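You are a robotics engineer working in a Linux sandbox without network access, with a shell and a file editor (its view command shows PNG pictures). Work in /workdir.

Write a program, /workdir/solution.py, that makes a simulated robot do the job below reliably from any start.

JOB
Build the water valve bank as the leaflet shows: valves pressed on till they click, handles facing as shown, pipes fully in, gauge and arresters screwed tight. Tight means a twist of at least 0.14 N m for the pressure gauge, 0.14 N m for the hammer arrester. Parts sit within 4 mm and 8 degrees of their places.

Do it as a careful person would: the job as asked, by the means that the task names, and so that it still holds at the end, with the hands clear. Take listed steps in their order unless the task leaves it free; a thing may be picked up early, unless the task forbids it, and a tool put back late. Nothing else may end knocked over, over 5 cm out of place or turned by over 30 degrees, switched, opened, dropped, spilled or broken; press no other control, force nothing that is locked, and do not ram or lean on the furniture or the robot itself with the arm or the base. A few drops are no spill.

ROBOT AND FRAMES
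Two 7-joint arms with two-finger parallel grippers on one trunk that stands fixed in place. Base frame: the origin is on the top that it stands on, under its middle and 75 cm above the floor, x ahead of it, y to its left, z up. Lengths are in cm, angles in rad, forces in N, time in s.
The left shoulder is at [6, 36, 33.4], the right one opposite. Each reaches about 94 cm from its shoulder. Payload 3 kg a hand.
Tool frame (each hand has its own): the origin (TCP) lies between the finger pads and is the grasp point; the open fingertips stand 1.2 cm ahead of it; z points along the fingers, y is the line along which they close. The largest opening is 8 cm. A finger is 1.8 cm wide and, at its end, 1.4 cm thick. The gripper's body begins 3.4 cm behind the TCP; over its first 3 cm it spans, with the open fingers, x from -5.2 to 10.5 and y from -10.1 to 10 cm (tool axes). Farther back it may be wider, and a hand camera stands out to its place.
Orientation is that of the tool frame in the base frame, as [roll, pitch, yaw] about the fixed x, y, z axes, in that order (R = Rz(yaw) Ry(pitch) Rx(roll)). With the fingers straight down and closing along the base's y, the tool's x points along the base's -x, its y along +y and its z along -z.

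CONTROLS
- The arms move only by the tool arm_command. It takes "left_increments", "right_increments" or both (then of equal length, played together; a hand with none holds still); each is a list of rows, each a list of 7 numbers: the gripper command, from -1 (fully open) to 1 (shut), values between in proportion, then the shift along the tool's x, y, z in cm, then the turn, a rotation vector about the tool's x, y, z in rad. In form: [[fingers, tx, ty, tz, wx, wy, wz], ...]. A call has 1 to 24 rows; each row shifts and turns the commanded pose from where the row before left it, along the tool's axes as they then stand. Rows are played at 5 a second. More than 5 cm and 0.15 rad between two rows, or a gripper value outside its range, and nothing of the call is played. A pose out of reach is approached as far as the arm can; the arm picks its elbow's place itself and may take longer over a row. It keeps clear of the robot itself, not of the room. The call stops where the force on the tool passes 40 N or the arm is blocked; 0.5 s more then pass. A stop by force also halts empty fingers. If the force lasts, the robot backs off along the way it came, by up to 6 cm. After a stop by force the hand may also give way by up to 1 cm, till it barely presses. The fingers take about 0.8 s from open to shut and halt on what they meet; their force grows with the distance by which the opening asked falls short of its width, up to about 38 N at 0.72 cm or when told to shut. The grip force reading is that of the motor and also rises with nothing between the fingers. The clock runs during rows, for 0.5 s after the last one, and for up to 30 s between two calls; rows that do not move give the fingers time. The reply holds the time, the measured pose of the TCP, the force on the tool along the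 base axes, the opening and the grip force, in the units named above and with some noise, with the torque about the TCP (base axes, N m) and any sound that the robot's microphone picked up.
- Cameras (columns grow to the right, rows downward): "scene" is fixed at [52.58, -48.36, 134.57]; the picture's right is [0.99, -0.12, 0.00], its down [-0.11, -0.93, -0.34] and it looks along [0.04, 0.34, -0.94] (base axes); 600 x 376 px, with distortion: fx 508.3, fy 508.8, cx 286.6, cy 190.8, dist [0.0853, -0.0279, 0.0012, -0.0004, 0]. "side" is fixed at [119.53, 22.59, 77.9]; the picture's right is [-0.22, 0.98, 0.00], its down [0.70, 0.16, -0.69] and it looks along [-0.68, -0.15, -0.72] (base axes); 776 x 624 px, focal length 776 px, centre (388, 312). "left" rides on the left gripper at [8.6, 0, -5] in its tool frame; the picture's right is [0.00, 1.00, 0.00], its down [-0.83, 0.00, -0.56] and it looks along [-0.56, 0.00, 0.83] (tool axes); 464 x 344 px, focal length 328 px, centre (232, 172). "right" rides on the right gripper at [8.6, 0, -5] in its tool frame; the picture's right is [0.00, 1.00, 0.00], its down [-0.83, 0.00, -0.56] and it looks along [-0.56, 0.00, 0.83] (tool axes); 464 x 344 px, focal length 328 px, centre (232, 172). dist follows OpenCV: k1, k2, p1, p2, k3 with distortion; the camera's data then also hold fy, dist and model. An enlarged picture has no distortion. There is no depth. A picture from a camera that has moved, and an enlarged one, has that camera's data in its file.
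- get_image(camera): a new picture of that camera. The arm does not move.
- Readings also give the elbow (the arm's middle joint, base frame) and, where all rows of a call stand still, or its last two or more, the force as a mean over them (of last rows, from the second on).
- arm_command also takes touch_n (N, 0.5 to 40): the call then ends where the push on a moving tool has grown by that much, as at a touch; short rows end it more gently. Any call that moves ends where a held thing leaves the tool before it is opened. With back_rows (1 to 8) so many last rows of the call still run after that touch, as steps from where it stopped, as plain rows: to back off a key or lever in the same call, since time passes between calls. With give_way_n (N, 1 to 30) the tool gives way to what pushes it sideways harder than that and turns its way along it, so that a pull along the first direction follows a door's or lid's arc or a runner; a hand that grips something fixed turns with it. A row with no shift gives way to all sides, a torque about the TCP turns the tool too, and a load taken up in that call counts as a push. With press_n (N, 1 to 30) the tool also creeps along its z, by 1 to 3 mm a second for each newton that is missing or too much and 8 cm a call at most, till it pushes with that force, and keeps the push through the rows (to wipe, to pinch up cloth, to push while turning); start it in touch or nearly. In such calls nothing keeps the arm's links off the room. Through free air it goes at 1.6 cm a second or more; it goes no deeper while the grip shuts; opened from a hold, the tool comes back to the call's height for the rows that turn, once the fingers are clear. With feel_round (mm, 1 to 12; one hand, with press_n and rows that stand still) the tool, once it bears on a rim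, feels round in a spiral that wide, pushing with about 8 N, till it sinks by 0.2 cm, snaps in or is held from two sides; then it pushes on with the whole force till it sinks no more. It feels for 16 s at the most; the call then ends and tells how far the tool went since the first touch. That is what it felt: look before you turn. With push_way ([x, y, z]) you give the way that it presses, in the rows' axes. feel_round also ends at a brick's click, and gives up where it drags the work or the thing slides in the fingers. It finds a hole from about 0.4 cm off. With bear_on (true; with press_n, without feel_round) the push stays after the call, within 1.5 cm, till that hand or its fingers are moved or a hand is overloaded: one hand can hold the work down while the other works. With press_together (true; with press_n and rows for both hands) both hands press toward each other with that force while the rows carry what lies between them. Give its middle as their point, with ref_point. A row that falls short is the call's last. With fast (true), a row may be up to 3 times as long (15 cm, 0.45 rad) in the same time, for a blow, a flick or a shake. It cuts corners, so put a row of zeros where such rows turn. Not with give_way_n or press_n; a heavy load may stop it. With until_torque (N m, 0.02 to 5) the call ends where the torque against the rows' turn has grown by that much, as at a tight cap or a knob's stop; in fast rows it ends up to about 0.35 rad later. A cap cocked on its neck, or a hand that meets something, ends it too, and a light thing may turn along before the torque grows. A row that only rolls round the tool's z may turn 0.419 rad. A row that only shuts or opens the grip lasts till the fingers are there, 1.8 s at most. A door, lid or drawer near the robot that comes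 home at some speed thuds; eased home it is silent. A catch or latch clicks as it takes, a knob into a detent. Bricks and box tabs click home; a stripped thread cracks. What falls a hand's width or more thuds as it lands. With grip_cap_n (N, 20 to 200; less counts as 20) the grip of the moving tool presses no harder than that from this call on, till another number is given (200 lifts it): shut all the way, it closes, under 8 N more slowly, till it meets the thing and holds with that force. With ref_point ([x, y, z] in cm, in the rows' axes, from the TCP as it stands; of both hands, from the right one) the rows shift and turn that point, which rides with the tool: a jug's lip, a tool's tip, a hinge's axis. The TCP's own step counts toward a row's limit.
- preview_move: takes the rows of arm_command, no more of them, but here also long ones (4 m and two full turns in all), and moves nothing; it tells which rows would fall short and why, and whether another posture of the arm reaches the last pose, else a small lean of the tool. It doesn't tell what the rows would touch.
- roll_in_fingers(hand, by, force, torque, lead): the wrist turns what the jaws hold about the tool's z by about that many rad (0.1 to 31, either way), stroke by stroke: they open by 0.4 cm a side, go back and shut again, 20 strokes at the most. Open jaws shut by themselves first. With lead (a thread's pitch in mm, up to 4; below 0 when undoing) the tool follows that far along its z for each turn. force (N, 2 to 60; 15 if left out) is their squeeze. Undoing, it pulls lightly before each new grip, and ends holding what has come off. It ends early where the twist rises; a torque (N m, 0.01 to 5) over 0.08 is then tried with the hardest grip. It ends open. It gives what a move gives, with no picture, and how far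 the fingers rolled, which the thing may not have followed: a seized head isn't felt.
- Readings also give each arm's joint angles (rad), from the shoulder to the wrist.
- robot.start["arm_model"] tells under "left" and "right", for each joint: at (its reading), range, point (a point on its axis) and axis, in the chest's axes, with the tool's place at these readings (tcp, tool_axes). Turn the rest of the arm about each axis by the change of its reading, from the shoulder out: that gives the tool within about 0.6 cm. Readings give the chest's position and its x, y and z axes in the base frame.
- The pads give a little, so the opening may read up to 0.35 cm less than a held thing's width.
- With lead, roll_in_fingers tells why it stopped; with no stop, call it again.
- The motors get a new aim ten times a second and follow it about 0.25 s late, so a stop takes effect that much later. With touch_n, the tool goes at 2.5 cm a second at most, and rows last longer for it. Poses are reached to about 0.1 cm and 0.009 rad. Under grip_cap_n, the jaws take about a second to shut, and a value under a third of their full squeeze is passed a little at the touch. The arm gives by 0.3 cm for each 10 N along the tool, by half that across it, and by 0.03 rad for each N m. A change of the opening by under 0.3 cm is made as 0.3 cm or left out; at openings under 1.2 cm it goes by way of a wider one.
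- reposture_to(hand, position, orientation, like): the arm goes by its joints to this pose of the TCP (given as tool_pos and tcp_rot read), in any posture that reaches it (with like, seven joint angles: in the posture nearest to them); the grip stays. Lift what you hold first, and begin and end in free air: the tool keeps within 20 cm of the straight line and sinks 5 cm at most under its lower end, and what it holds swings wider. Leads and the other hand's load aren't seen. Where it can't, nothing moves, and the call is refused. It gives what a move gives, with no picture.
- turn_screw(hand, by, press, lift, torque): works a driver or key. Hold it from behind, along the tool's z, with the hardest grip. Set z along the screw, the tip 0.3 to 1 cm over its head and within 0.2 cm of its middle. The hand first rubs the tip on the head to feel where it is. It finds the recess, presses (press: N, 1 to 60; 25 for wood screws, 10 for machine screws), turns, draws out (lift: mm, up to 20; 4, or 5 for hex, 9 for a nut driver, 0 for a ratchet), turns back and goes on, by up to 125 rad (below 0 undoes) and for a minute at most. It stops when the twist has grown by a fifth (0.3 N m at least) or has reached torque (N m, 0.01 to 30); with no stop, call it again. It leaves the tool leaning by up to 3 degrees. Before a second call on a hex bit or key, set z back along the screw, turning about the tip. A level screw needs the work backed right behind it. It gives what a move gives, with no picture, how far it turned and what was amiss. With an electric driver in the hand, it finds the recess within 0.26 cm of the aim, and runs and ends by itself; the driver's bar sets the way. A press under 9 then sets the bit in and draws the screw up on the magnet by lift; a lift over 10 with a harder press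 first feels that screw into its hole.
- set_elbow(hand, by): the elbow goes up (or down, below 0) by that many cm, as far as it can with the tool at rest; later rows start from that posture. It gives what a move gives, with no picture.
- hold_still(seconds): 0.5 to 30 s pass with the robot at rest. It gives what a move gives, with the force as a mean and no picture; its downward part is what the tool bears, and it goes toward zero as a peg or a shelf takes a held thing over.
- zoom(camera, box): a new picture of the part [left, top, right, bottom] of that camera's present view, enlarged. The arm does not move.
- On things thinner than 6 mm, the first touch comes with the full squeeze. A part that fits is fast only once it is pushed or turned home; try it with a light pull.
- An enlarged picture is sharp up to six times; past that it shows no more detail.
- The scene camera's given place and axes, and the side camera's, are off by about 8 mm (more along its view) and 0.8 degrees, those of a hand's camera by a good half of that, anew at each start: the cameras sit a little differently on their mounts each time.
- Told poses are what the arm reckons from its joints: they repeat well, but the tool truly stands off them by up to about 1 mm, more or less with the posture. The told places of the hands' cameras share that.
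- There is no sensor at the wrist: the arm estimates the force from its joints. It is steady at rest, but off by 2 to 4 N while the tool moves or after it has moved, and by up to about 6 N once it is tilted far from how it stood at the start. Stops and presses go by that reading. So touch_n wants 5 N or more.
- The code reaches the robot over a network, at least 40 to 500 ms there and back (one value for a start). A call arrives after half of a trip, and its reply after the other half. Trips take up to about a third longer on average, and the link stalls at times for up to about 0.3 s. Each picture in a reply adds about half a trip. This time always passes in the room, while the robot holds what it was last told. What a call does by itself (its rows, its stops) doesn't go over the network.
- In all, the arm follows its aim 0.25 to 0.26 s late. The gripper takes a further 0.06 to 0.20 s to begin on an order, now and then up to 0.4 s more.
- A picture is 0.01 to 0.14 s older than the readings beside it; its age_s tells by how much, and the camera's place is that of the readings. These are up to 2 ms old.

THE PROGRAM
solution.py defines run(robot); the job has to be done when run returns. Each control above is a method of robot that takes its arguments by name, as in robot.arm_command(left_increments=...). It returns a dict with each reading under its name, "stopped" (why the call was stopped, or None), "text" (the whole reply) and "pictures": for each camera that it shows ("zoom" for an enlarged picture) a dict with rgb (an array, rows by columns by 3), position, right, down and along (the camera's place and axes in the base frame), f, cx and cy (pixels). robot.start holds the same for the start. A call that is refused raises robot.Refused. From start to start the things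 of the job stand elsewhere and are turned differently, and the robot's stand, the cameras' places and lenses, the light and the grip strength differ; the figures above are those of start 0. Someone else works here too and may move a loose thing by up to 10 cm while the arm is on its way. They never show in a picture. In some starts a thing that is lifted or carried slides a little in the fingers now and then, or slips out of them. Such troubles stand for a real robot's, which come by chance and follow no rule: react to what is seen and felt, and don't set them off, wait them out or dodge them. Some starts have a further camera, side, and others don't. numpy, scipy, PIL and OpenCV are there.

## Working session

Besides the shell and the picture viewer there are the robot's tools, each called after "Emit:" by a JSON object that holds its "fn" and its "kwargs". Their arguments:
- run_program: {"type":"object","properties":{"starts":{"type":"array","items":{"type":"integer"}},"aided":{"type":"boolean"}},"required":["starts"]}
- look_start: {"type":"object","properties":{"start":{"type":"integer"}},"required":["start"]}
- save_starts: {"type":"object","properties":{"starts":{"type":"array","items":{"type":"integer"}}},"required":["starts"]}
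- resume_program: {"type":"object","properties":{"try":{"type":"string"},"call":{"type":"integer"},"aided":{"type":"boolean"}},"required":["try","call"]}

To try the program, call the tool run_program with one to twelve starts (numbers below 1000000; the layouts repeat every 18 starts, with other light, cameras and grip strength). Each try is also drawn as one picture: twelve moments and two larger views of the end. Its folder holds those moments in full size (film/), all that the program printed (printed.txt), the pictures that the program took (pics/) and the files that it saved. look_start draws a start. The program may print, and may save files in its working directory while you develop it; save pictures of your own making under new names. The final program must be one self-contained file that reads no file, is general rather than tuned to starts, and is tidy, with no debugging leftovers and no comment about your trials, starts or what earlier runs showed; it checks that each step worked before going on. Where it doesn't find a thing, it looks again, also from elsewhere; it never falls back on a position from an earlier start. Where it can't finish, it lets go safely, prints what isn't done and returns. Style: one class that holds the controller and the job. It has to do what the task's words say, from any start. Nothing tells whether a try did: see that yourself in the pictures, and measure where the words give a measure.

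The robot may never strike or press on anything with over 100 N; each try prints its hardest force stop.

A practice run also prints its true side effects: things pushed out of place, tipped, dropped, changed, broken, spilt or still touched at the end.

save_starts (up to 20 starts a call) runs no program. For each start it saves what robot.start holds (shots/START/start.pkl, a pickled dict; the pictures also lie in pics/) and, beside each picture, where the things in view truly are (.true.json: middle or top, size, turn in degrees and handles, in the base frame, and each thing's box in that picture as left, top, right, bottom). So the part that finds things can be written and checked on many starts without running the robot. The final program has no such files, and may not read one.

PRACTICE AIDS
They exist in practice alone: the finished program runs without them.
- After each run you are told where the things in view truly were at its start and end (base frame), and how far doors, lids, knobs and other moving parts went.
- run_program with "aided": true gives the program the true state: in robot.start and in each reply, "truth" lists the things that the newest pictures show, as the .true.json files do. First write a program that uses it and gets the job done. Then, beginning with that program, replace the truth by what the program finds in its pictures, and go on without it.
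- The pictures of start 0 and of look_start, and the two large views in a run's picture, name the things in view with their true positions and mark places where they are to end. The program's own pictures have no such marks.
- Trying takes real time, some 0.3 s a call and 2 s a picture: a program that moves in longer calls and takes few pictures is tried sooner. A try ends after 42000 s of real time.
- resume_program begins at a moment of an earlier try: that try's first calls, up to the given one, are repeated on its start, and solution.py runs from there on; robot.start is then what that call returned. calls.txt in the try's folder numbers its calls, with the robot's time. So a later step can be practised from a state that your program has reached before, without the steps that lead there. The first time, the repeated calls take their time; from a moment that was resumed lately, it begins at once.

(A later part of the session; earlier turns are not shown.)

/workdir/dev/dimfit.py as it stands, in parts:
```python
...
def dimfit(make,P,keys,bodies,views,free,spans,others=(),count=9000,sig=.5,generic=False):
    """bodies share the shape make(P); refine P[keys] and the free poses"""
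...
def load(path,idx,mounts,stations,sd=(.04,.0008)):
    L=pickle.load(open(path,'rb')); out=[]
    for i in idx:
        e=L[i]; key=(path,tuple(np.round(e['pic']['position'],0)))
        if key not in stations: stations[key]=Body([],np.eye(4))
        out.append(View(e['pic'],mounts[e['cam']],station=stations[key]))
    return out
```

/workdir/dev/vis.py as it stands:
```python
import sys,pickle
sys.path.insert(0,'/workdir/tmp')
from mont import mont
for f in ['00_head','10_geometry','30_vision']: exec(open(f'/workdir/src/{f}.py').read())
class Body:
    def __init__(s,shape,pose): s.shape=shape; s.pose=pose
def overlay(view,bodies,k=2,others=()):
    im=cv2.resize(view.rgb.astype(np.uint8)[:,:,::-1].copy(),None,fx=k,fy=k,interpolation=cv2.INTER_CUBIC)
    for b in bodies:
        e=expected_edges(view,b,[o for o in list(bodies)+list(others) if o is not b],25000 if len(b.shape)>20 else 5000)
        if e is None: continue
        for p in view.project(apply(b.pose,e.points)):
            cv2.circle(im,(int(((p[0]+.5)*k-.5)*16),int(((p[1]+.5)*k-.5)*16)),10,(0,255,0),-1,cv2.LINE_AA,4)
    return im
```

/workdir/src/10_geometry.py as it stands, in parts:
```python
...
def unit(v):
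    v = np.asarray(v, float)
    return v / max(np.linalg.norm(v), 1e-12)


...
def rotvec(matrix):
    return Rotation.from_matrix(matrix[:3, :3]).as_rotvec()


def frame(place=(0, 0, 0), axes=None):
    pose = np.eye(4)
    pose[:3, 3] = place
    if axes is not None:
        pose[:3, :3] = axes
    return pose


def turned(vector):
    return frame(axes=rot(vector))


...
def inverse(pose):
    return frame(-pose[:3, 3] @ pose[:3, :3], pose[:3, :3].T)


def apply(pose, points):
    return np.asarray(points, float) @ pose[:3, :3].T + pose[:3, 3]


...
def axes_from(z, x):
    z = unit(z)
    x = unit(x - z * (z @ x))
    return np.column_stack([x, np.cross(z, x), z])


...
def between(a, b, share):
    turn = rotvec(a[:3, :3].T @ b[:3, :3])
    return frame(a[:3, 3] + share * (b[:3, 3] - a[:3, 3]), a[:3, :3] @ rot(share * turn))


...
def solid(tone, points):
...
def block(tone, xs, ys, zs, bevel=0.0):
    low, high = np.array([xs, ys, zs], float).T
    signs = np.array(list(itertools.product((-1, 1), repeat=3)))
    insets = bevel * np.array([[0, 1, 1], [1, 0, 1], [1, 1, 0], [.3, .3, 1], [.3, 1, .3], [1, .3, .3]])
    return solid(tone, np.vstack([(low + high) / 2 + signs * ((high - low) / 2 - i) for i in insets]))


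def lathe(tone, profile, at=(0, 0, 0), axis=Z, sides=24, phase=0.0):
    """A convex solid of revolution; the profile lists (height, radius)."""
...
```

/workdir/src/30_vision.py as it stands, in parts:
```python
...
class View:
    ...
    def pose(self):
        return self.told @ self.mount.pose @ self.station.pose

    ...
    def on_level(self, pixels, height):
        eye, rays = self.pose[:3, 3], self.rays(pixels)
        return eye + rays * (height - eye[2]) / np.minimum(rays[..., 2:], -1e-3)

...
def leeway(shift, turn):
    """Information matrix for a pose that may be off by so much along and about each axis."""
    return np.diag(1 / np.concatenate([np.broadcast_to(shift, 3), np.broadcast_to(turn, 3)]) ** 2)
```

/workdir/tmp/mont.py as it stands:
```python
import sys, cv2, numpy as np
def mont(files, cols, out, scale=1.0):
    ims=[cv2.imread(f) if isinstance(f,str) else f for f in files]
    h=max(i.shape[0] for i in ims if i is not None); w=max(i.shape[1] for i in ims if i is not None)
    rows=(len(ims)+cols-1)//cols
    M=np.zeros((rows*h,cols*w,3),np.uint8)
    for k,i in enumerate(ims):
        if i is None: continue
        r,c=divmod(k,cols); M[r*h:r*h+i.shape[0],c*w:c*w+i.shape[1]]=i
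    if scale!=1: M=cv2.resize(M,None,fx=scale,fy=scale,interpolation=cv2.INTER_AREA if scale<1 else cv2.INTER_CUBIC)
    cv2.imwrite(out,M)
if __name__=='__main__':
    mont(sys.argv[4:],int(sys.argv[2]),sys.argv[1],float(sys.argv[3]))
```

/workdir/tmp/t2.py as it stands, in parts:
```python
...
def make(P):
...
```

View /workdir/tmp/m.png

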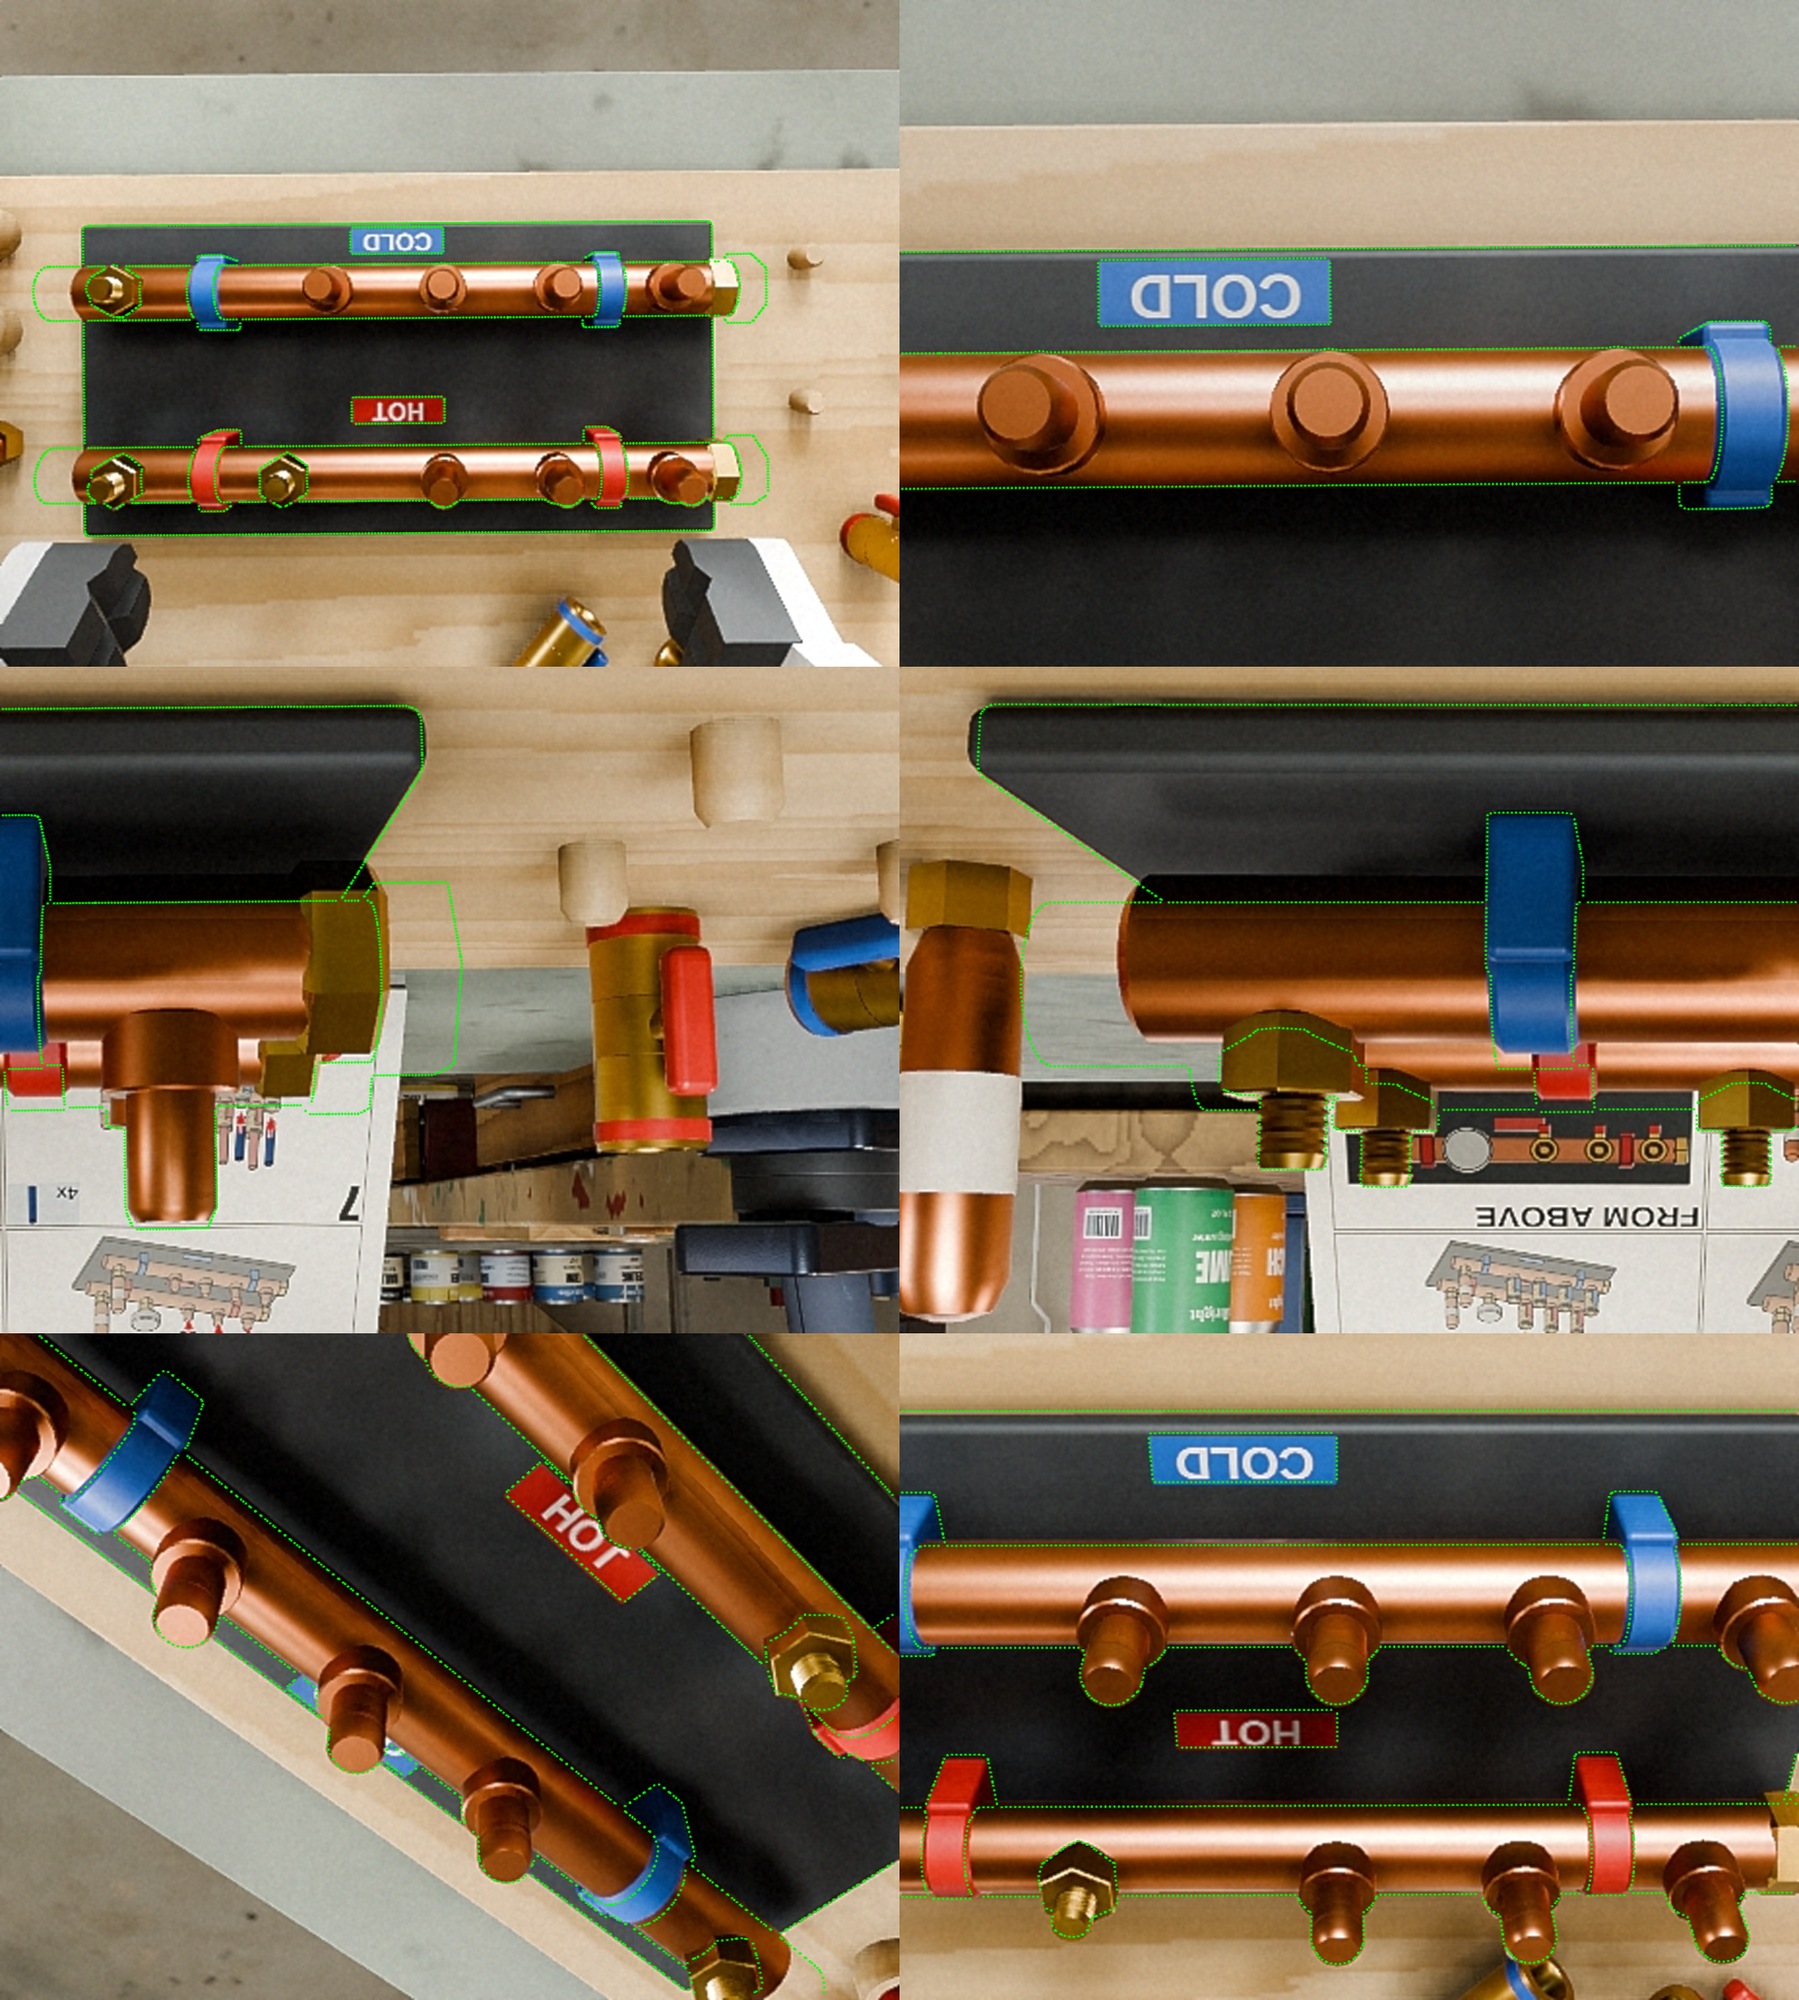

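```bash
cd /workdir; cat > tmp/t3.py <<'E'
src=open('/workdir/tmp/t2.py').read().split("if __name__")[0]; exec(src)
P,Mp,mp=pickle.load(open('tmp/man.pkl','rb'))
P.update(b0=-15.7,b1=15.7,nut0=-17.0,bz=4.1,br=1.4,cR=1.6,top=8.5,st=7.6,T=2.1,cv=1.8,L=17.3)
del TRUST[COPPER]
mounts={'right':Body([],mp),'left':Body([],np.eye(4))}; stations={}
views=load('runs/005_start4/log.pkl',[0,1,2,3,4,5,7,8,10,11,13,14,16,17],mounts,stations)+load('runs/003_start4/log.pkl',range(2,10),mounts,stations)
M=Body(make(P),Mp)
free={M:(M.pose.copy(),leeway([2,2,.001],[1e-4,1e-4,.1])),mounts['right']:(np.eye(4),leeway(.6,.01))}
for s in stations.values(): free[s]=(np.eye(4),leeway(.04,.001))
dimfit(make,P,list(P),[M],views,free,(.25,.15,.12,.1,.08),generic=True)
print((inverse(turned([0,0,math.pi/4]))@M.pose)[:2].round(4), mounts['right'].pose[:3,3],rotvec(mounts['right'].pose))
for s in stations.values(): print(s.pose[:3,3].round(2),rotvec(s.pose).round(4))
pickle.dump((P,M.pose,mounts['right'].pose),open('tmp/man2.pkl','wb'))
# valve
V=dict(r=1.3,rr=1.35,r0=.15,r1=.7,h0=.9,h1=4.3,hi=2.0,ho=2.85,hw=.5,stem=.35)
def valve(P,tone=RED):
    globals().update({'_'+k:v for k,v in P.items()})
    return [lathe(BRASS,[(0,_r-.08),(.08,_r),(5.92,_r),(6,_r-.08)]),rod(tone,_r0,_r1,_rr),rod(tone,6-_r1,6-_r0,_rr),block(tone,(_hi,_ho),(-_hw,_hw),(_h0,_h1),.22),rod(BRASS,0,_hi+.1,_stem,at=(0,0,3),axis=X)]
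st2={}
vv=load('runs/004_start4/log.pkl',[10,11,12,14,15],mounts,st2)+[views[8]]
b=Body(valve(V),frame([26.8,-7.1,.9],rot([0,0,math.radians(39-90)])))
R=rot([0,0,math.radians(-106-90)])@rot([0,-math.pi/2,0])@rot([0,0,math.radians(110)])
best=None
for s1 in (0,180):
  for s2 in (110,-110):
    R=rot([0,0,math.radians(-106-90+s1)])@rot([0,math.pi/2,0])@rot([0,0,math.radians(180+s2)])
    b2=Body(valve(V),frame(np.array([28.6,-17.5,2.25])-3*R[:,2],R)); q=fit(b2,[vv[1],vv[4]]); print(s1,s2,q)
    if best is None or q>best[0]: best=(q,b2)
b2=best[1]
print(fit(b,vv))
free={b:(b.pose.copy(),leeway(1,.3)),b2:(b2.pose.copy(),leeway(1,.3))}
for s in st2.values(): free[s]=(np.eye(4),leeway(.05,.001))
dimfit(valve,V,list(V),[b,b2],vv,free,(.3,.2,.12,.1,.08),generic=True)
print(b.pose.round(3),b2.pose.round(3))
mont([overlay(views[i],[M],1) for i in (3,8,13)]+[overlay(v,[b,b2],1) for v in vv],3,'tmp/m.png')
E
time python3 tmp/t3.py
```

```text
0.25 med res 0.45
0.15 med res 0.46
0.12 med res 0.42
0.1 med res 0.43
0.08 med res 0.43
L=17.328(0.01) W=8.554(0.01) T=2.049(0.01) sep=4.669(0.00) bz=4.119(0.01) br=1.401(0.00) b0=-15.853(0.02) b1=15.931(0.02) nut0=-17.036(0.02) s0=-13.584(0.01) ds=5.564(0.00) top=8.579(0.01) sh=6.323(0.01) cr=1.158(0.01) sr=0.756(0.00) g=5.336(0.01) a=13.428(0.01) st=7.622(0.02) str=0.520(0.01) c0=-10.796(0.01) c1=9.351(0.01) cw=0.719(0.00) cv=1.924(0.01) ct=4.389(0.02) cR=1.552(0.01) lw=2.541(0.01) lh=0.723(0.00) lc=-7.587(0.01) lhot=1.713(0.01) lu=0.062(0.01)
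[[ 1.00000e+00 -8.00000e-04 -0.00000e+00  3.99846e+01]
 [ 8.00000e-04  1.00000e+00  0.00000e+00 -3.24592e+01]] [ 0.59586991 -0.03125118  0.1174106 ] [-0.00385921  0.00995855  0.00335366]
[0.06 0.08 0.07] [-0.0012  0.0011 -0.0001]
[-0.01  0.08  0.06] [-0.0011 -0.0001  0.0001]
[-0.07  0.07  0.08] [-0.0009 -0.0011  0.    ]
[ 0.09 -0.09 -0.15] [-0.0002  0.0015 -0.0011]
[ 0.01 -0.03 -0.03] [ 0.0009 -0.0003 -0.0004]
[-0.06 -0.02 -0.03] [ 0.001  -0.0014  0.0014]
[ 0.02 -0.04  0.  ] [ 0.0007 -0.0002 -0.0003]
[-0. -0. -0.] [ 0.0008  0.0001 -0.0002]
[-0.02 -0.01  0.  ] [-0.      0.0006  0.0005]
[-0.02 -0.03 -0.  ] [-0.0001 -0.0001  0.0002]
0 110 0.5521191294387171
0 -110 0.6970338983050848
180 110 0.7179763186221744
180 -110 0.5293466223698782
0.4228110599078341
0.3 med res 0.43
0.2 med res 0.35
0.12 med res 0.45
0.1 med res 0.38
0.08 med res 0.44
r=1.380(0.00) rr=1.409(0.01) r0=0.178(0.01) r1=0.690(0.00) h0=1.231(0.01) h1=4.788(0.01) hi=1.936(0.01) ho=2.792(0.01) hw=0.528(0.00) stem=0.484(0.01)
[[ 6.3300e-01  7.7400e-01  3.0000e-03  2.6324e+01]
 [-7.7400e-01  6.3300e-01 -1.0000e-03 -6.8560e+00]
 [-3.0000e-03 -2.0000e-03  1.0000e+00  8.3700e-01]
 [ 0.0000e+00  0.0000e+00  0.0000e+00  1.0000e+00]] [[-2.6500e-01  8.0000e-02  9.6100e-01  2.5893e+01]
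 [-9.2100e-01  2.7400e-01 -2.7600e-01 -1.6355e+01]
 [-2.8500e-01 -9.5900e-01  1.0000e-03  2.1800e+00]
 [ 0.0000e+00  0.0000e+00  0.0000e+00  1.0000e+00]]
real	1m0.413s
user	1m18.927s
sys	0m0.228s
```

View /workdir/tmp/m.png

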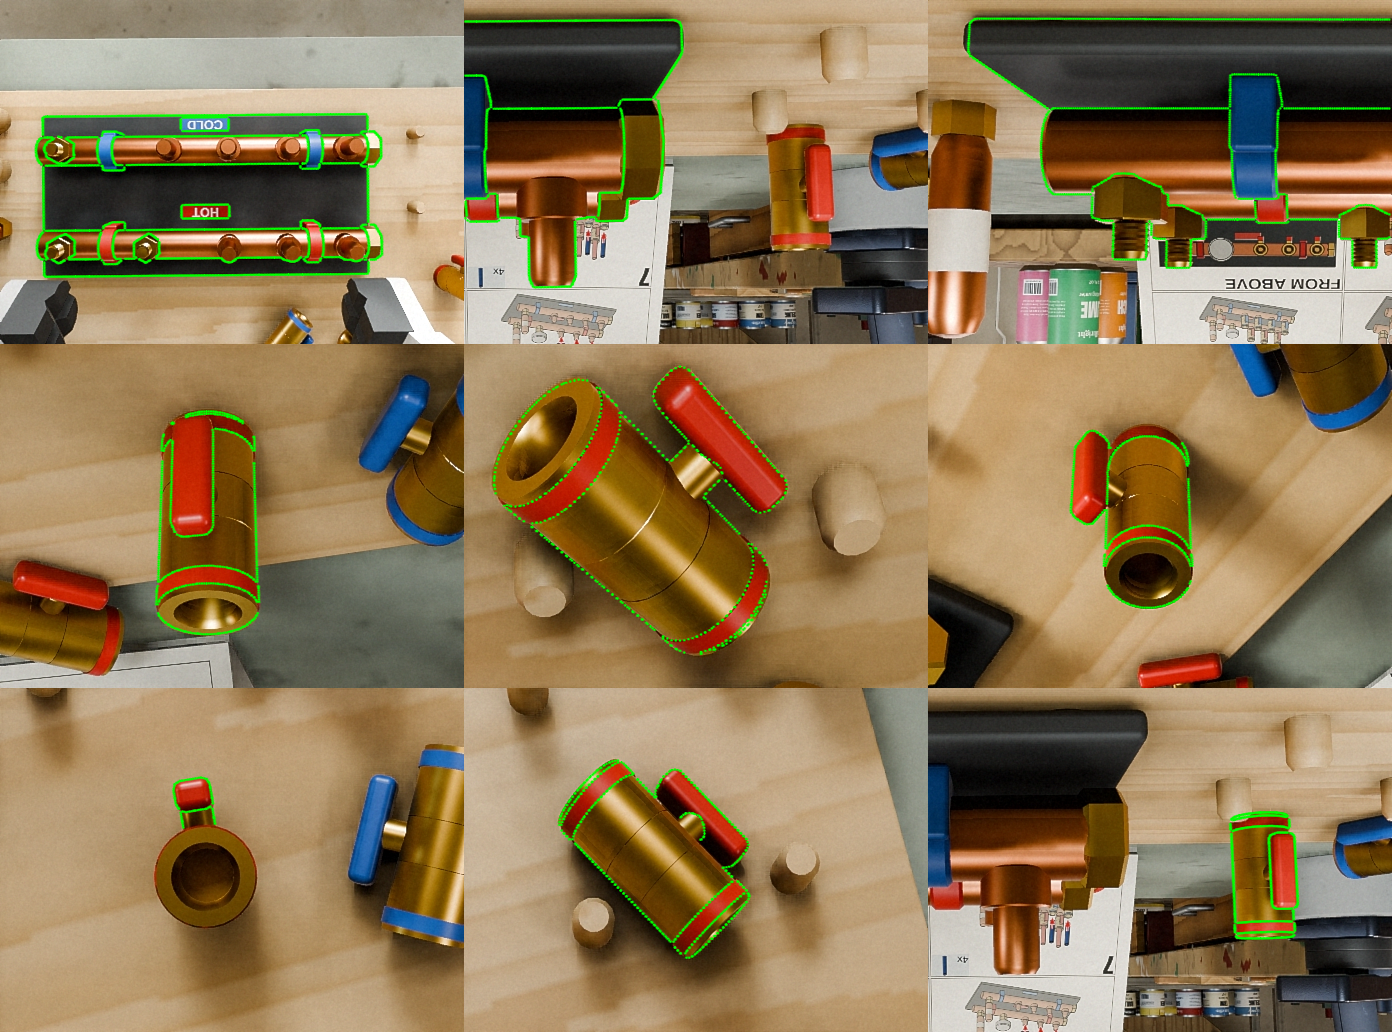

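```bash
cd /workdir; cat > tmp/t4.py <<'E'
src=open('/workdir/tmp/t2.py').read().split("if __name__")[0]; exec(src)
P,Mp,mp=pickle.load(open('tmp/man2.pkl','rb'))
del TRUST[COPPER]
mounts={'right':Body([],mp),'left':Body([],np.eye(4))}; stations={}
lv=load('runs/005_start4/log.pkl',range(23,33),mounts,stations)
M=Body(make(P),Mp)
Mi=inverse(M.pose)
pp=[(73.0,15.4,BLUE),(80,22.5,BLUE),(72.7,22.8,BLUE),(76.5,19,BLUE),(69.2,19.2,RED),(76.2,26.3,RED),(81.5,27.7,RED)]
for x,y,t in pp: print(apply(Mi,[x,y,0]).round(2))
print('arr',apply(Mi,[64.5,23.5,0]).round(2))
S=Body(make(P)+[rod(t,.9,10.9,.75,at=apply(Mi,[x,y,0])) for x,y,t in pp]+[rod(WOOD,.9,2.9,1.45,at=apply(Mi,[x,y,0])) for x,y,t in pp],Mp)
free={mounts['left']:(np.eye(4),leeway(.6,.01))}
print(fit(S,lv,free=free,spans=(.8,.5,.3,.2),count=9000))
for s in stations.values(): free[s]=(np.eye(4),leeway(.05,.001))
print(fit(S,lv,free=free,spans=(.3,.2,.1),count=9000),mounts['left'].pose[:3,3],rotvec(mounts['left'].pose))
G=dict(n=1.6,nr=1.25,k=.7,b0=2.3,b1=2.5,b2=4.5,r=2.5,rt=2.3,H=4.8)
def gauge(P):
    globals().update({'_'+k:v for k,v in P.items()})
    return [rod(BRASS,0,_n,_nr,sides=6),rod(BRASS,_n,_b0+.1,_k),lathe(PLAIN,[(_b0,_rt),(_b1,_r),(_b2,_r),(_H-.02,_rt)],sides=36),rod(WHITE,_H-.1,_H,_rt,sides=36)]
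g=Body(gauge(G),frame([72.3,37.5,.9],rot([0,0,math.radians(-56)])))
gv=[lv[i] for i in (3,6,8,9)]
dimfit(gauge,G,list(G),[g],gv,{g:(g.pose.copy(),leeway([.5,.5,.001],[.001,.001,.5]))},(.3,.2,.15,.1,.1),generic=True); print(g.pose.round(2))
A=dict(n=1.5,nr=1.25,c0=2.3,r=1.2,rc=.9,w0=4.3,w1=6.7,c1=8.7,c2=9.5,rt=.85,H=9.7)
def arr(P):
    globals().update({'_'+k:v for k,v in P.items()})
    return [rod(BRASS,0,_n,_nr,sides=6),lathe(COPPER,[(_n,_rc),(_c0,_r),(_c1,_r),(_c2,_rt),(_H,.2)]),rod(WHITE,_w0,_w1,_r+.02)]
aa=[Body(arr(A),M.pose@frame([u,3.5,.9])) for u in (22.25,27.25)]
rv=load('runs/005_start4/log.pkl',[17],mounts,stations)
av=[lv[i] for i in (2,5,8)]+rv
dimfit(arr,A,list(A),aa,av,{a:(a.pose.copy(),leeway([.5,.5,.001],[.001,.001,.1])) for a in aa},(.5,.3,.2,.15,.1,.1),others=[g,S],generic=True)
for a in aa: print((Mi@a.pose)[:3,3].round(2))
mont([overlay(v,[g]+aa+[S],1) for v in gv+av+[lv[1]]],3,'tmp/m.png')
def bp(V,px,z): return apply(Mi,V.on_level(np.array(px,float),z)).round(2).tolist()
r0=load('runs/005_start4/log.pkl',[0,9,10],mounts,stations)
print('pegs',bp(r0[0],[[323,130],[389,130],[451,130],[323,207],[451,207]],2.7),'front',bp(r0[0],[[300,88]],.9),bp(r0[0],[[300,38]],0))
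print('left',bp(lv[0],[[320,61],[298,277],[60,37]],.9),bp(lv[0],[[274,154]],2.2),bp(lv[0],[[452,200],[100,310]],0))
pickle.dump((mounts['left'].pose),open('tmp/ml.pkl','wb'))
E
time python3 tmp/t4.py
```

```text
[22.52 -8.29 -0.  ]
[32.49 -8.22 -0.  ]
[27.54 -2.85 -0.  ]
[27.54 -8.22 -0.  ]
[22.52 -2.91 -0.  ]
[32.49 -2.85 -0.  ]
[37.23 -5.61 -0.  ]
arr [22.24  3.45 -0.  ]
0.4423465947403911
0.5182954038375726 [-0.83235513  0.1239562  -0.26412044] [0.00183234 0.0043317  0.00082064]
0.3 med res 1.24
0.2 med res 1.04
0.15 med res 1.03
0.1 med res 0.84
0.1 med res 0.81
n=1.594(0.05) nr=1.076(0.01) k=0.700(0.50) b0=2.344(0.01) b1=2.076(0.45) b2=4.340(0.31) r=2.311(0.01) rt=2.326(0.00) H=4.881(0.00)
[[ 0.63  0.78  0.   72.45]
 [-0.78  0.63  0.   37.54]
 [-0.   -0.    1.    0.9 ]
 [ 0.    0.    0.    1.  ]]
0.5 med res 0.83
0.3 med res 0.89
0.2 med res 0.81
0.15 med res 0.73
0.1 med res 0.73
0.1 med res 0.67
n=1.316(0.01) nr=1.219(0.01) c0=2.459(0.08) r=1.196(0.00) rc=0.970(0.02) w0=4.492(0.01) w1=7.017(0.01) c1=8.796(0.02) c2=9.492(0.01) rt=0.802(0.02) H=9.603(0.01)
[22.33  3.46  0.9 ]
[27.93  3.45  0.9 ]
pegs [[-22.31, -6.66, 2.7], [-29.22, -6.62, 2.7], [-35.72, -6.58, 2.7], [-22.27, 1.39, 2.7], [-35.7, 1.48, 2.7]] front [[-20.32, -11.49, 0.9]] [[-20.54, -17.32, -0.0]]
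left [[40.27, 17.27, 0.9], [39.97, -11.5, 0.9], [6.88, 17.46, 0.9]] [[35.11, 4.78, 2.2]] [[60.49, 0.38, -0.0], [13.47, -18.26, -0.0]]
real	0m7.783s
user	0m14.992s
sys	0m0.137s
```

View /workdir/tmp/m.png

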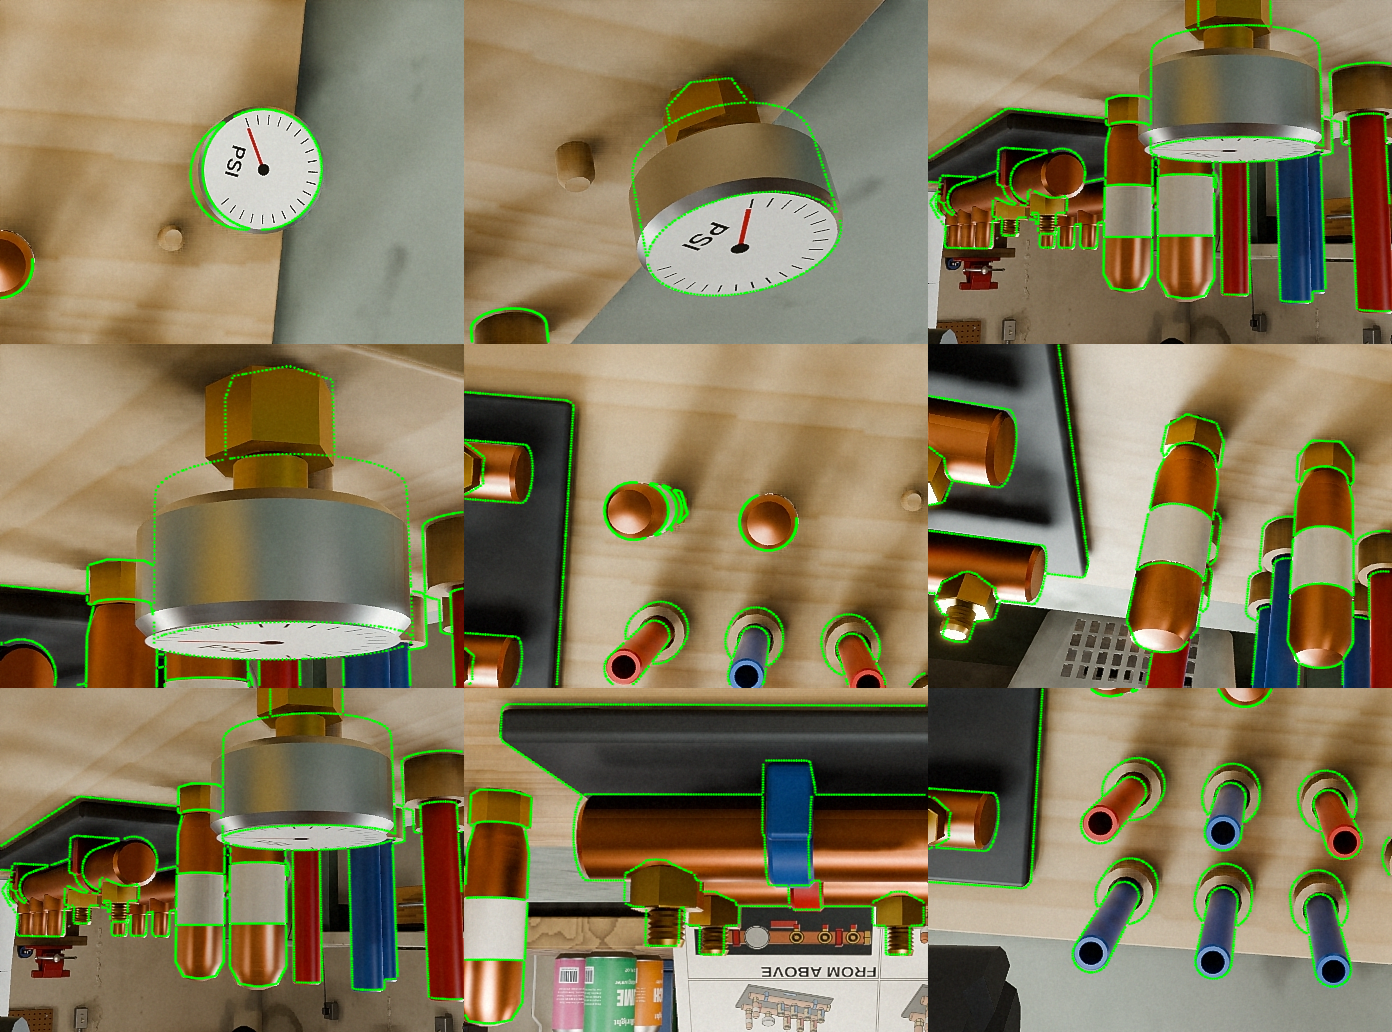

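```bash
cd /workdir; cat > tmp/t5.py <<'E'
src=open('/workdir/tmp/t2.py').read().split("if __name__")[0]; exec(src)
P,Mp,mp=pickle.load(open('tmp/man2.pkl','rb'))
mounts={'right':Body([],mp),'left':Body([],pickle.load(open('tmp/ml.pkl','rb'))),'side':Body([],np.eye(4)),'scene':Body([],np.eye(4))}; stations={}
vs=load('runs/004_start4/log.pkl',[0,7,8,9],mounts,stations)+load('runs/005_start4/log.pkl',[9,15],mounts,stations)+load('runs/003_start4/log.pkl',[6,8],mounts,stations)
a,b=vs[0].on_level(np.array([[367,49.],[40,81]]),0.1); print(a,b,np.linalg.norm(a-b),math.degrees(math.atan2(*(b-a)[1::-1])))
Q=dict(W=np.linalg.norm(a-b)/2,H=33.,lean=6.2)
def leaf(P):
    t=P['lean']/10; d=np.array([0,math.sin(t),math.cos(t)]); n=np.array([0,math.cos(t),-math.sin(t)])
    return [solid(WHITE,[s*P['W']*X+h*d+k*n+[0,0,.15] for s in(-1,1) for h in (0,P['H']) for k in (0,.2)])]
best=None
for lean in (4.5,5.5,6.5,7.5):
  for H in (30,33,36):
    Q.update(lean=lean,H=H); Lf=Body(leaf(Q),frame((a+b)/2*[1,1,0],axes_from(Z,b-a))); q=fit(Lf,vs,spans=(1,.6),free={Lf:(Lf.pose.copy(),leeway([1,1,.001],[.001,.001,.1]))})
    if best is None or q>best[0]: best=(q,dict(Q),Lf)
q,Q,Lf=best; print(q,Q)
dimfit(leaf,Q,list(Q),[Lf],vs,{Lf:(Lf.pose.copy(),leeway([1,1,.001],[.001,.001,.1]))},(2,1.5,1,.6,.3),sig=3)
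print(Lf.pose.round(2),apply(Lf.pose,Lf.shape[0].corners).round(1))
Mi=inverse(Mp); print((Mi@Lf.pose).round(3))
pv=load('runs/005_start4/log.pkl',[0,10],mounts,stations)+load('runs/004_start4/log.pkl',[11,12,15],mounts,stations)
G=dict(r=.72,h=2.3,t=2.7,rt=.5)
peg=lambda P:[lathe(WOOD,[(.9,P['r']),(P['h'],P['r']),(P['t'],P['rt'])])]
pg=[Body(peg(G),Mp@frame([u,v,0])) for u in(-22.4,-29.2,-35.8) for v in (-6.6,1.4)]
dimfit(peg,G,list(G),pg,pv,{a:(a.pose.copy(),leeway([.5,.5,.001],[.001,.001,.001])) for a in pg},(.3,.2,.15,.1),generic=True)
for a in pg: print((Mi@a.pose)[:2,3].round(2),end=' ')
sv=load('runs/005_start4/log.pkl',[21],mounts,stations)[0]
print(apply(Mi,sv.on_level(np.array([[25,130],[420,352],[517,90],[150,0]]),0)).round(1),sv.on_level(np.array([[25,130],[420,352],[517,90],[150,0],[196,52]]),0).round(1))
mont([overlay(v,[Lf],1) for v in (vs[0],vs[4],vs[5],vs[7])]+[overlay(v,pg,1) for v in (pv[0],pv[1],pv[2],pv[4])],4,'tmp/m.png')
E
time python3 tmp/t5.py
```

```text
[17.66217932  6.48536162  0.1       ] [49.34266039 35.33384784  0.1       ] 42.8472640679328 42.32123123634989
0.5325824617860017 {'W': np.float64(21.4236320339664), 'H': 36, 'lean': 5.5}
2 med res 0.28
1.5 med res 0.29
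1 med res 0.35
0.6 med res 0.41
0.3 med res 0.46
W=21.291(0.01) H=38.507(0.12) lean=5.196(0.02)
[[ 0.74 -0.67  0.   33.63]
 [ 0.67  0.74 -0.   20.83]
 [-0.    0.    1.    0.  ]
 [ 0.    0.    0.    1.  ]] [[17.9  6.5  0.2]
 [17.8  6.6  0.1]
 [ 5.1 20.6 33.6]
 [ 5.  20.7 33.5]
 [49.4 35.2  0.1]
 [49.2 35.3  0. ]
 [36.6 49.2 33.6]
 [36.4 49.4 33.5]]
[[ 9.9900e-01  4.7000e-02  0.0000e+00 -1.4570e+00]
 [-4.7000e-02  9.9900e-01 -3.0000e-03  2.3413e+01]
 [-0.0000e+00  3.0000e-03  1.0000e+00  0.0000e+00]
 [ 0.0000e+00  0.0000e+00  0.0000e+00  1.0000e+00]]
0.3 med res 0.69
0.2 med res 0.48
0.15 med res 0.45
0.1 med res 0.44
r=0.672(0.00) h=2.208(0.02) t=2.535(0.01) rt=0.489(0.01)
[-22.49  -6.72] [-22.5    1.32] [-29.23  -6.75] [-29.22   1.31] [-36.2   -6.71] [-36.05   1.34] [[-73.4 -20.2  -0. ]
 [ 61.8 -18.9  -0. ]
 [ 58.6  71.    0. ]
 [-69.8  42.3   0. ]] [[ 13.6 -60.9   0. ]
 [108.3  35.7   0. ]
 [ 42.5  97.    0. ]
 [-28.1 -14.2   0. ]
 [ -1.1  -2.5   0. ]]
real	0m2.039s
user	0m2.777s
sys	0m0.097s
```

View /workdir/tmp/m.png

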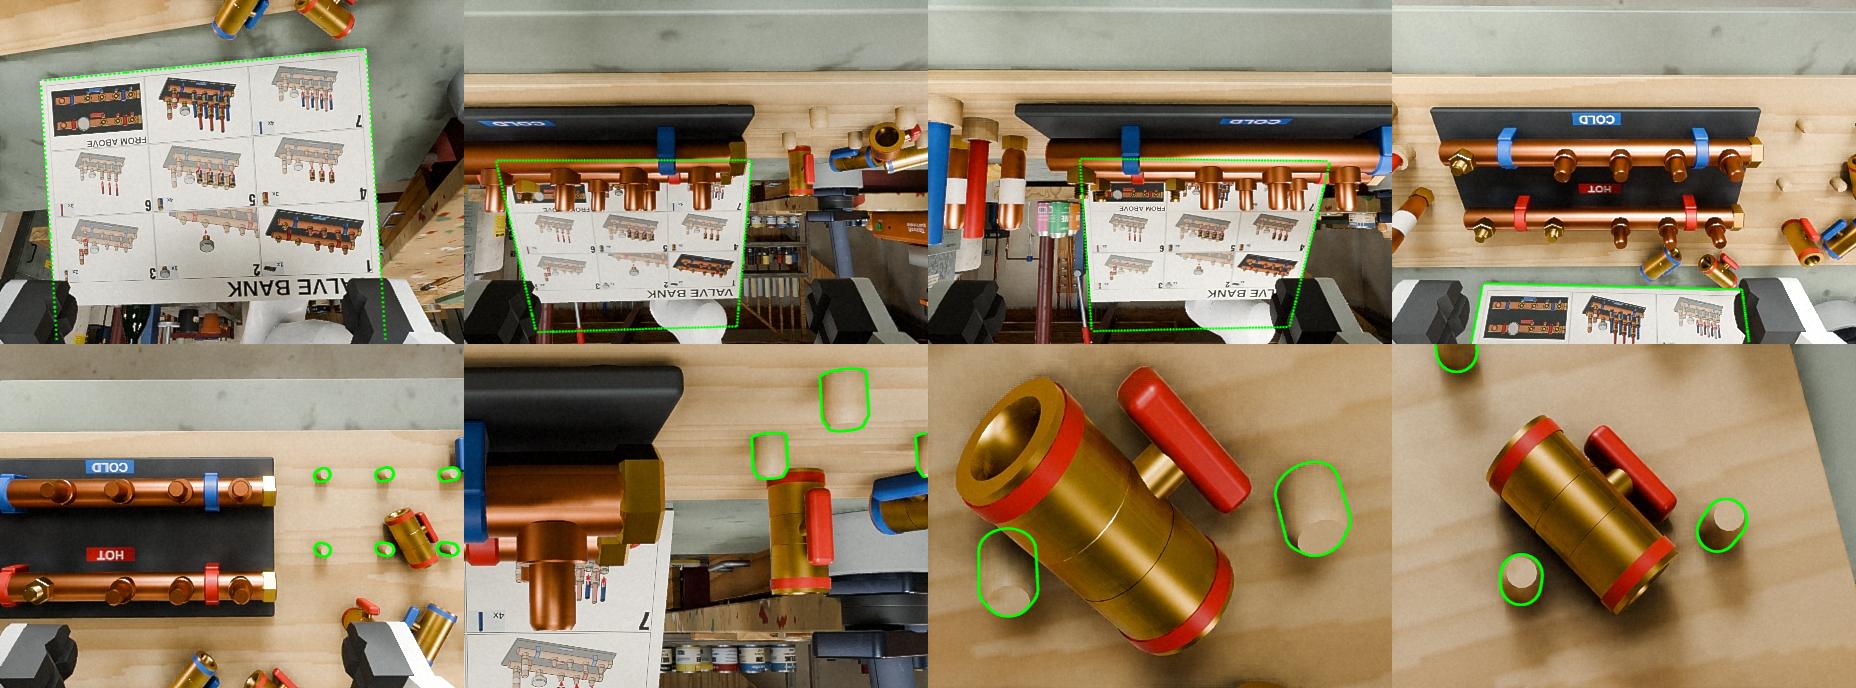

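```bash
cd /workdir; cat > tmp/t6.py <<'E'
exec(open('/workdir/dev/vis.py').read())
import re
s=pickle.load(open('shots/4/start.pkl','rb'))
class Arm:
    def __init__(s,m,chest):
        s.at=np.array(m['at']); s.lim=np.array(m['range']); s.pt=np.array(m['point'])+chest; s.ax=np.array([unit(a) for a in m['axis']])
        ta=np.array(m['tool_axes']); s.home=frame(np.array(m['tcp'])+chest,axes_from(ta[2],ta[0]))
    def fk(s,q):
        T=np.eye(4); P=[];A=[]
        for k in range(7):
            P.append(apply(T,s.pt[k])); A.append(T[:3,:3]@s.ax[k]); R=rot(s.ax[k]*(q[k]-s.at[k])); T=T@frame(s.pt[k]-R@s.pt[k],R)
        T=T@s.home; P=np.array(P);A=np.array(A)
        return T,np.vstack([np.cross(A,T[:3,3]-P).T/100,A.T]),P
    def step(s,q,G,W=np.ones(7)):
        for _ in range(4):
            T,J,_=s.fk(q); e=np.concatenate([(G[:3,3]-T[:3,3])/100,rotvec(G[:3,:3]@T[:3,:3].T)])
            Jw=J*W; q=q+W*(Jw.T@np.linalg.solve(Jw@Jw.T+1e-6*np.eye(6),e))
        return q
arms={h:Arm(s['arm_model'][h],np.array(s['chest position'])) for h in('left','right')}
if __name__=='__main__':
  for run in ('003_start4','005_start4'):
    last={h:np.array(s[h+'_joint angles']) for h in arms}
    for l in open(f'runs/{run}/printed.txt'):
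        m=re.match(r'(left|right) go \[(.*?)\] err \[(.*?)\].* q (\[.*?\])',l)
        if not m: continue
        h=m[1]; p=np.array(m[2].split(),float)+np.array(m[3].split(),float); q=np.array(eval(m[4])); A=arms[h]
        T=A.fk(q)[0]; T0=A.fk(last[h])[0]; qq=last[h]
        for t in np.linspace(0,1,30): qq=A.step(qq,between(T0,T,t))
        if gap(T,T0)[0]>3: print(h,(T[:3,3]-p).round(2),'dq',(q-last[h]).round(2)[:3],'pred err',(qq-q).round(2),'q',q.round(1))
        last[h]=q
E
python3 tmp/t6.py
```

```text
right [0.01 0.   0.05] dq [-0.51 -0.68 -0.44] pred err [-0.  0.  0.  0.  0. -0. -0.] q [-0.2 -0.7 -0.4  2.6 -0.2  1.2  0.3]
left [-0.02  0.   -0.  ] dq [-0.08  0.12 -0.12] pred err [-0.  0.  0.  0.  0. -0. -0.] q [-0.2 -0.2 -0.1  2.1 -0.   1.2 -0.3]
right [ 0.08 -0.07  0.02] dq [0.56 0.64 0.79] pred err [ 0.03  0.   -0.03  0.   -0.   -0.    0.  ] q [ 0.4 -0.1  0.4  2.2  0.   0.9  0.8]
right [ 0.04 -0.02  0.03] dq [-0.03 -0.08 -0.13] pred err [ 0.  0. -0.  0. -0. -0.  0.] q [ 0.4 -0.1  0.3  2.3  0.1  0.9 -0.2]
right [-0. -0. -0.] dq [-0.04  0.14 -0.09] pred err [-0.  0.  0. -0. -0.  0.  0.] q [ 0.3  0.   0.2  2.2  0.   1.  -1. ]
right [0.04 0.02 0.03] dq [-0.03  0.25  0.03] pred err [ 0. -0. -0.  0.  0. -0. -0.] q [ 0.3  0.3  0.2  1.9 -0.1  1.  -1.8]
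left [-0.01 -0.07 -0.04] dq [-0.14 -0.11 -0.22] pred err [-0.  0.  0.  0.  0. -0. -0.] q [-0.2 -0.4 -0.2  2.3 -0.1  1.2 -0.4]
right [-0.06  0.04 -0.04] dq [ 0.26 -0.04  0.28] pred err [ 0.01  0.   -0.01 -0.   -0.    0.    0.  ] q [ 0.6 -0.1  0.4  2.3 -0.6  1.1 -1.1]
right [-0.02 -0.04 -0.08] dq [0.01 0.31 0.  ] pred err [ 0.01 -0.   -0.01  0.    0.   -0.   -0.  ] q [ 0.6  0.2  0.4  1.9 -0.7  1.2 -1.1]
right [ 0.02 -0.03 -0.05] dq [ 0.07  0.33 -0.03] pred err [ 0. -0. -0.  0.  0. -0. -0.] q [ 0.7  0.6  0.3  1.4 -0.8  1.4 -1.2]
right [ 0.02 -0.05 -0.05] dq [-0.91 -0.17  0.05] pred err [ 0.01 -0.   -0.01 -0.    0.    0.   -0.  ] q [-0.2  0.4  0.4  1.7  0.5  1.6 -2.3]
right [ 0.07 -0.06  0.01] dq [ 0.07  0.27 -0.06] pred err [-0.02  0.    0.02  0.   -0.01 -0.    0.01] q [-0.2  0.6  0.3  1.8  0.5  1.3 -2.5]
right [-0.    0.   -0.07] dq [-0.06 -0.28  0.05] pred err [ 0.01 -0.   -0.01 -0.    0.    0.   -0.  ] q [-0.2  0.4  0.4  1.7  0.5  1.6 -2.3]
right [ 0.01 -0.03 -0.04] dq [0.13 0.29 0.03] pred err [ 0. -0. -0. -0.  0.  0. -0.] q [-0.1  0.7  0.4  1.3  0.5  1.7 -2.2]
right [-0.03 -0.05 -0.07] dq [ 0.05  0.22 -0.06] pred err [-0.01  0.    0.02  0.   -0.01 -0.    0.01] q [-0.1  0.9  0.3  1.4  0.5  1.4 -2.3]
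right [-0.03  0.05 -0.01] dq [-0.05 -0.23  0.06] pred err [ 0.01 -0.   -0.02 -0.    0.01  0.   -0.01] q [-0.1  0.7  0.4  1.3  0.5  1.6 -2.2]
right [ 0.07 -0.05 -0.07] dq [0.22 0.51 0.01] pred err [-0.01 -0.01  0.01  0.02 -0.01 -0.01 -0.  ] q [ 0.1  1.2  0.4  0.5  0.4  1.9 -1.9]
right [-0.05  0.03 -0.07] dq [ 0.04  0.23 -0.05] pred err [ 0.05  0.02 -0.16 -0.07  0.15  0.04 -0.01] q [ 0.2  1.4  0.4  0.5  0.4  1.7 -2.1]
right [-0.02  0.05 -0.01] dq [-0.09 -0.1   0.3 ] pred err [ 0.06 -0.01 -0.22 -0.04  0.2   0.03 -0.04] q [ 0.1  1.3  0.7  0.5  0.1  1.8 -2. ]
right [-0.03  0.06 -0.06] dq [-0.06 -0.04  0.16] pred err [ 0.04 -0.03 -0.15 -0.01  0.14  0.01 -0.03] q [ 0.   1.3  0.8  0.5  0.   1.8 -1.9]
right [-0.02  0.02  0.02] dq [-1.08 -1.91 -0.08] pred err [-0.06 -0.03  0.04 -0.    0.04  0.02 -0.03] q [-1.1 -0.6  0.7  2.5  0.4  1.2 -0.6]
left [ 0.03  0.01 -0.02] dq [0.46 1.39 0.23] pred err [-0.01 -0.02  0.04  0.04 -0.02 -0.02  0.01] q [ 0.2  1.   0.   0.4 -0.3  2.2 -0.6]
left [ 0.   -0.01  0.06] dq [-0.38 -1.22  0.09] pred err [ 111.95   71.24    8.3  -194.89  -58.56  -99.36 -225.08] q [-0.2 -0.2  0.1  2.4  0.4  0.7 -0.8]
left [ 0.   -0.04  0.02] dq [0.06 0.32 0.01] pred err [-0.01  0.    0.01  0.   -0.   -0.    0.  ] q [-0.1  0.1  0.1  2.5  0.7  0.3 -1.1]
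left [-0.03 -0.02 -0.1 ] dq [-0.03 -0.32 -0.05] pred err [-0.01 -0.    0.01 -0.    0.    0.   -0.  ] q [-0.1 -0.2  0.1  2.4  0.4  0.7 -0.8]
left [-0.01  0.03 -0.03] dq [-0.22  1.01 -0.09] pred err [ 0.  0. -0. -0.  0.  0. -0.] q [-0.3  0.8 -0.   0.9  0.7  1.9 -2.1]
left [0.05 0.11 0.07] dq [0.01 0.22 0.02] pred err [ 0.02  0.   -0.04 -0.    0.03  0.01 -0.01] q [-0.3  1.   0.   1.1  0.6  1.5 -2.4]
```

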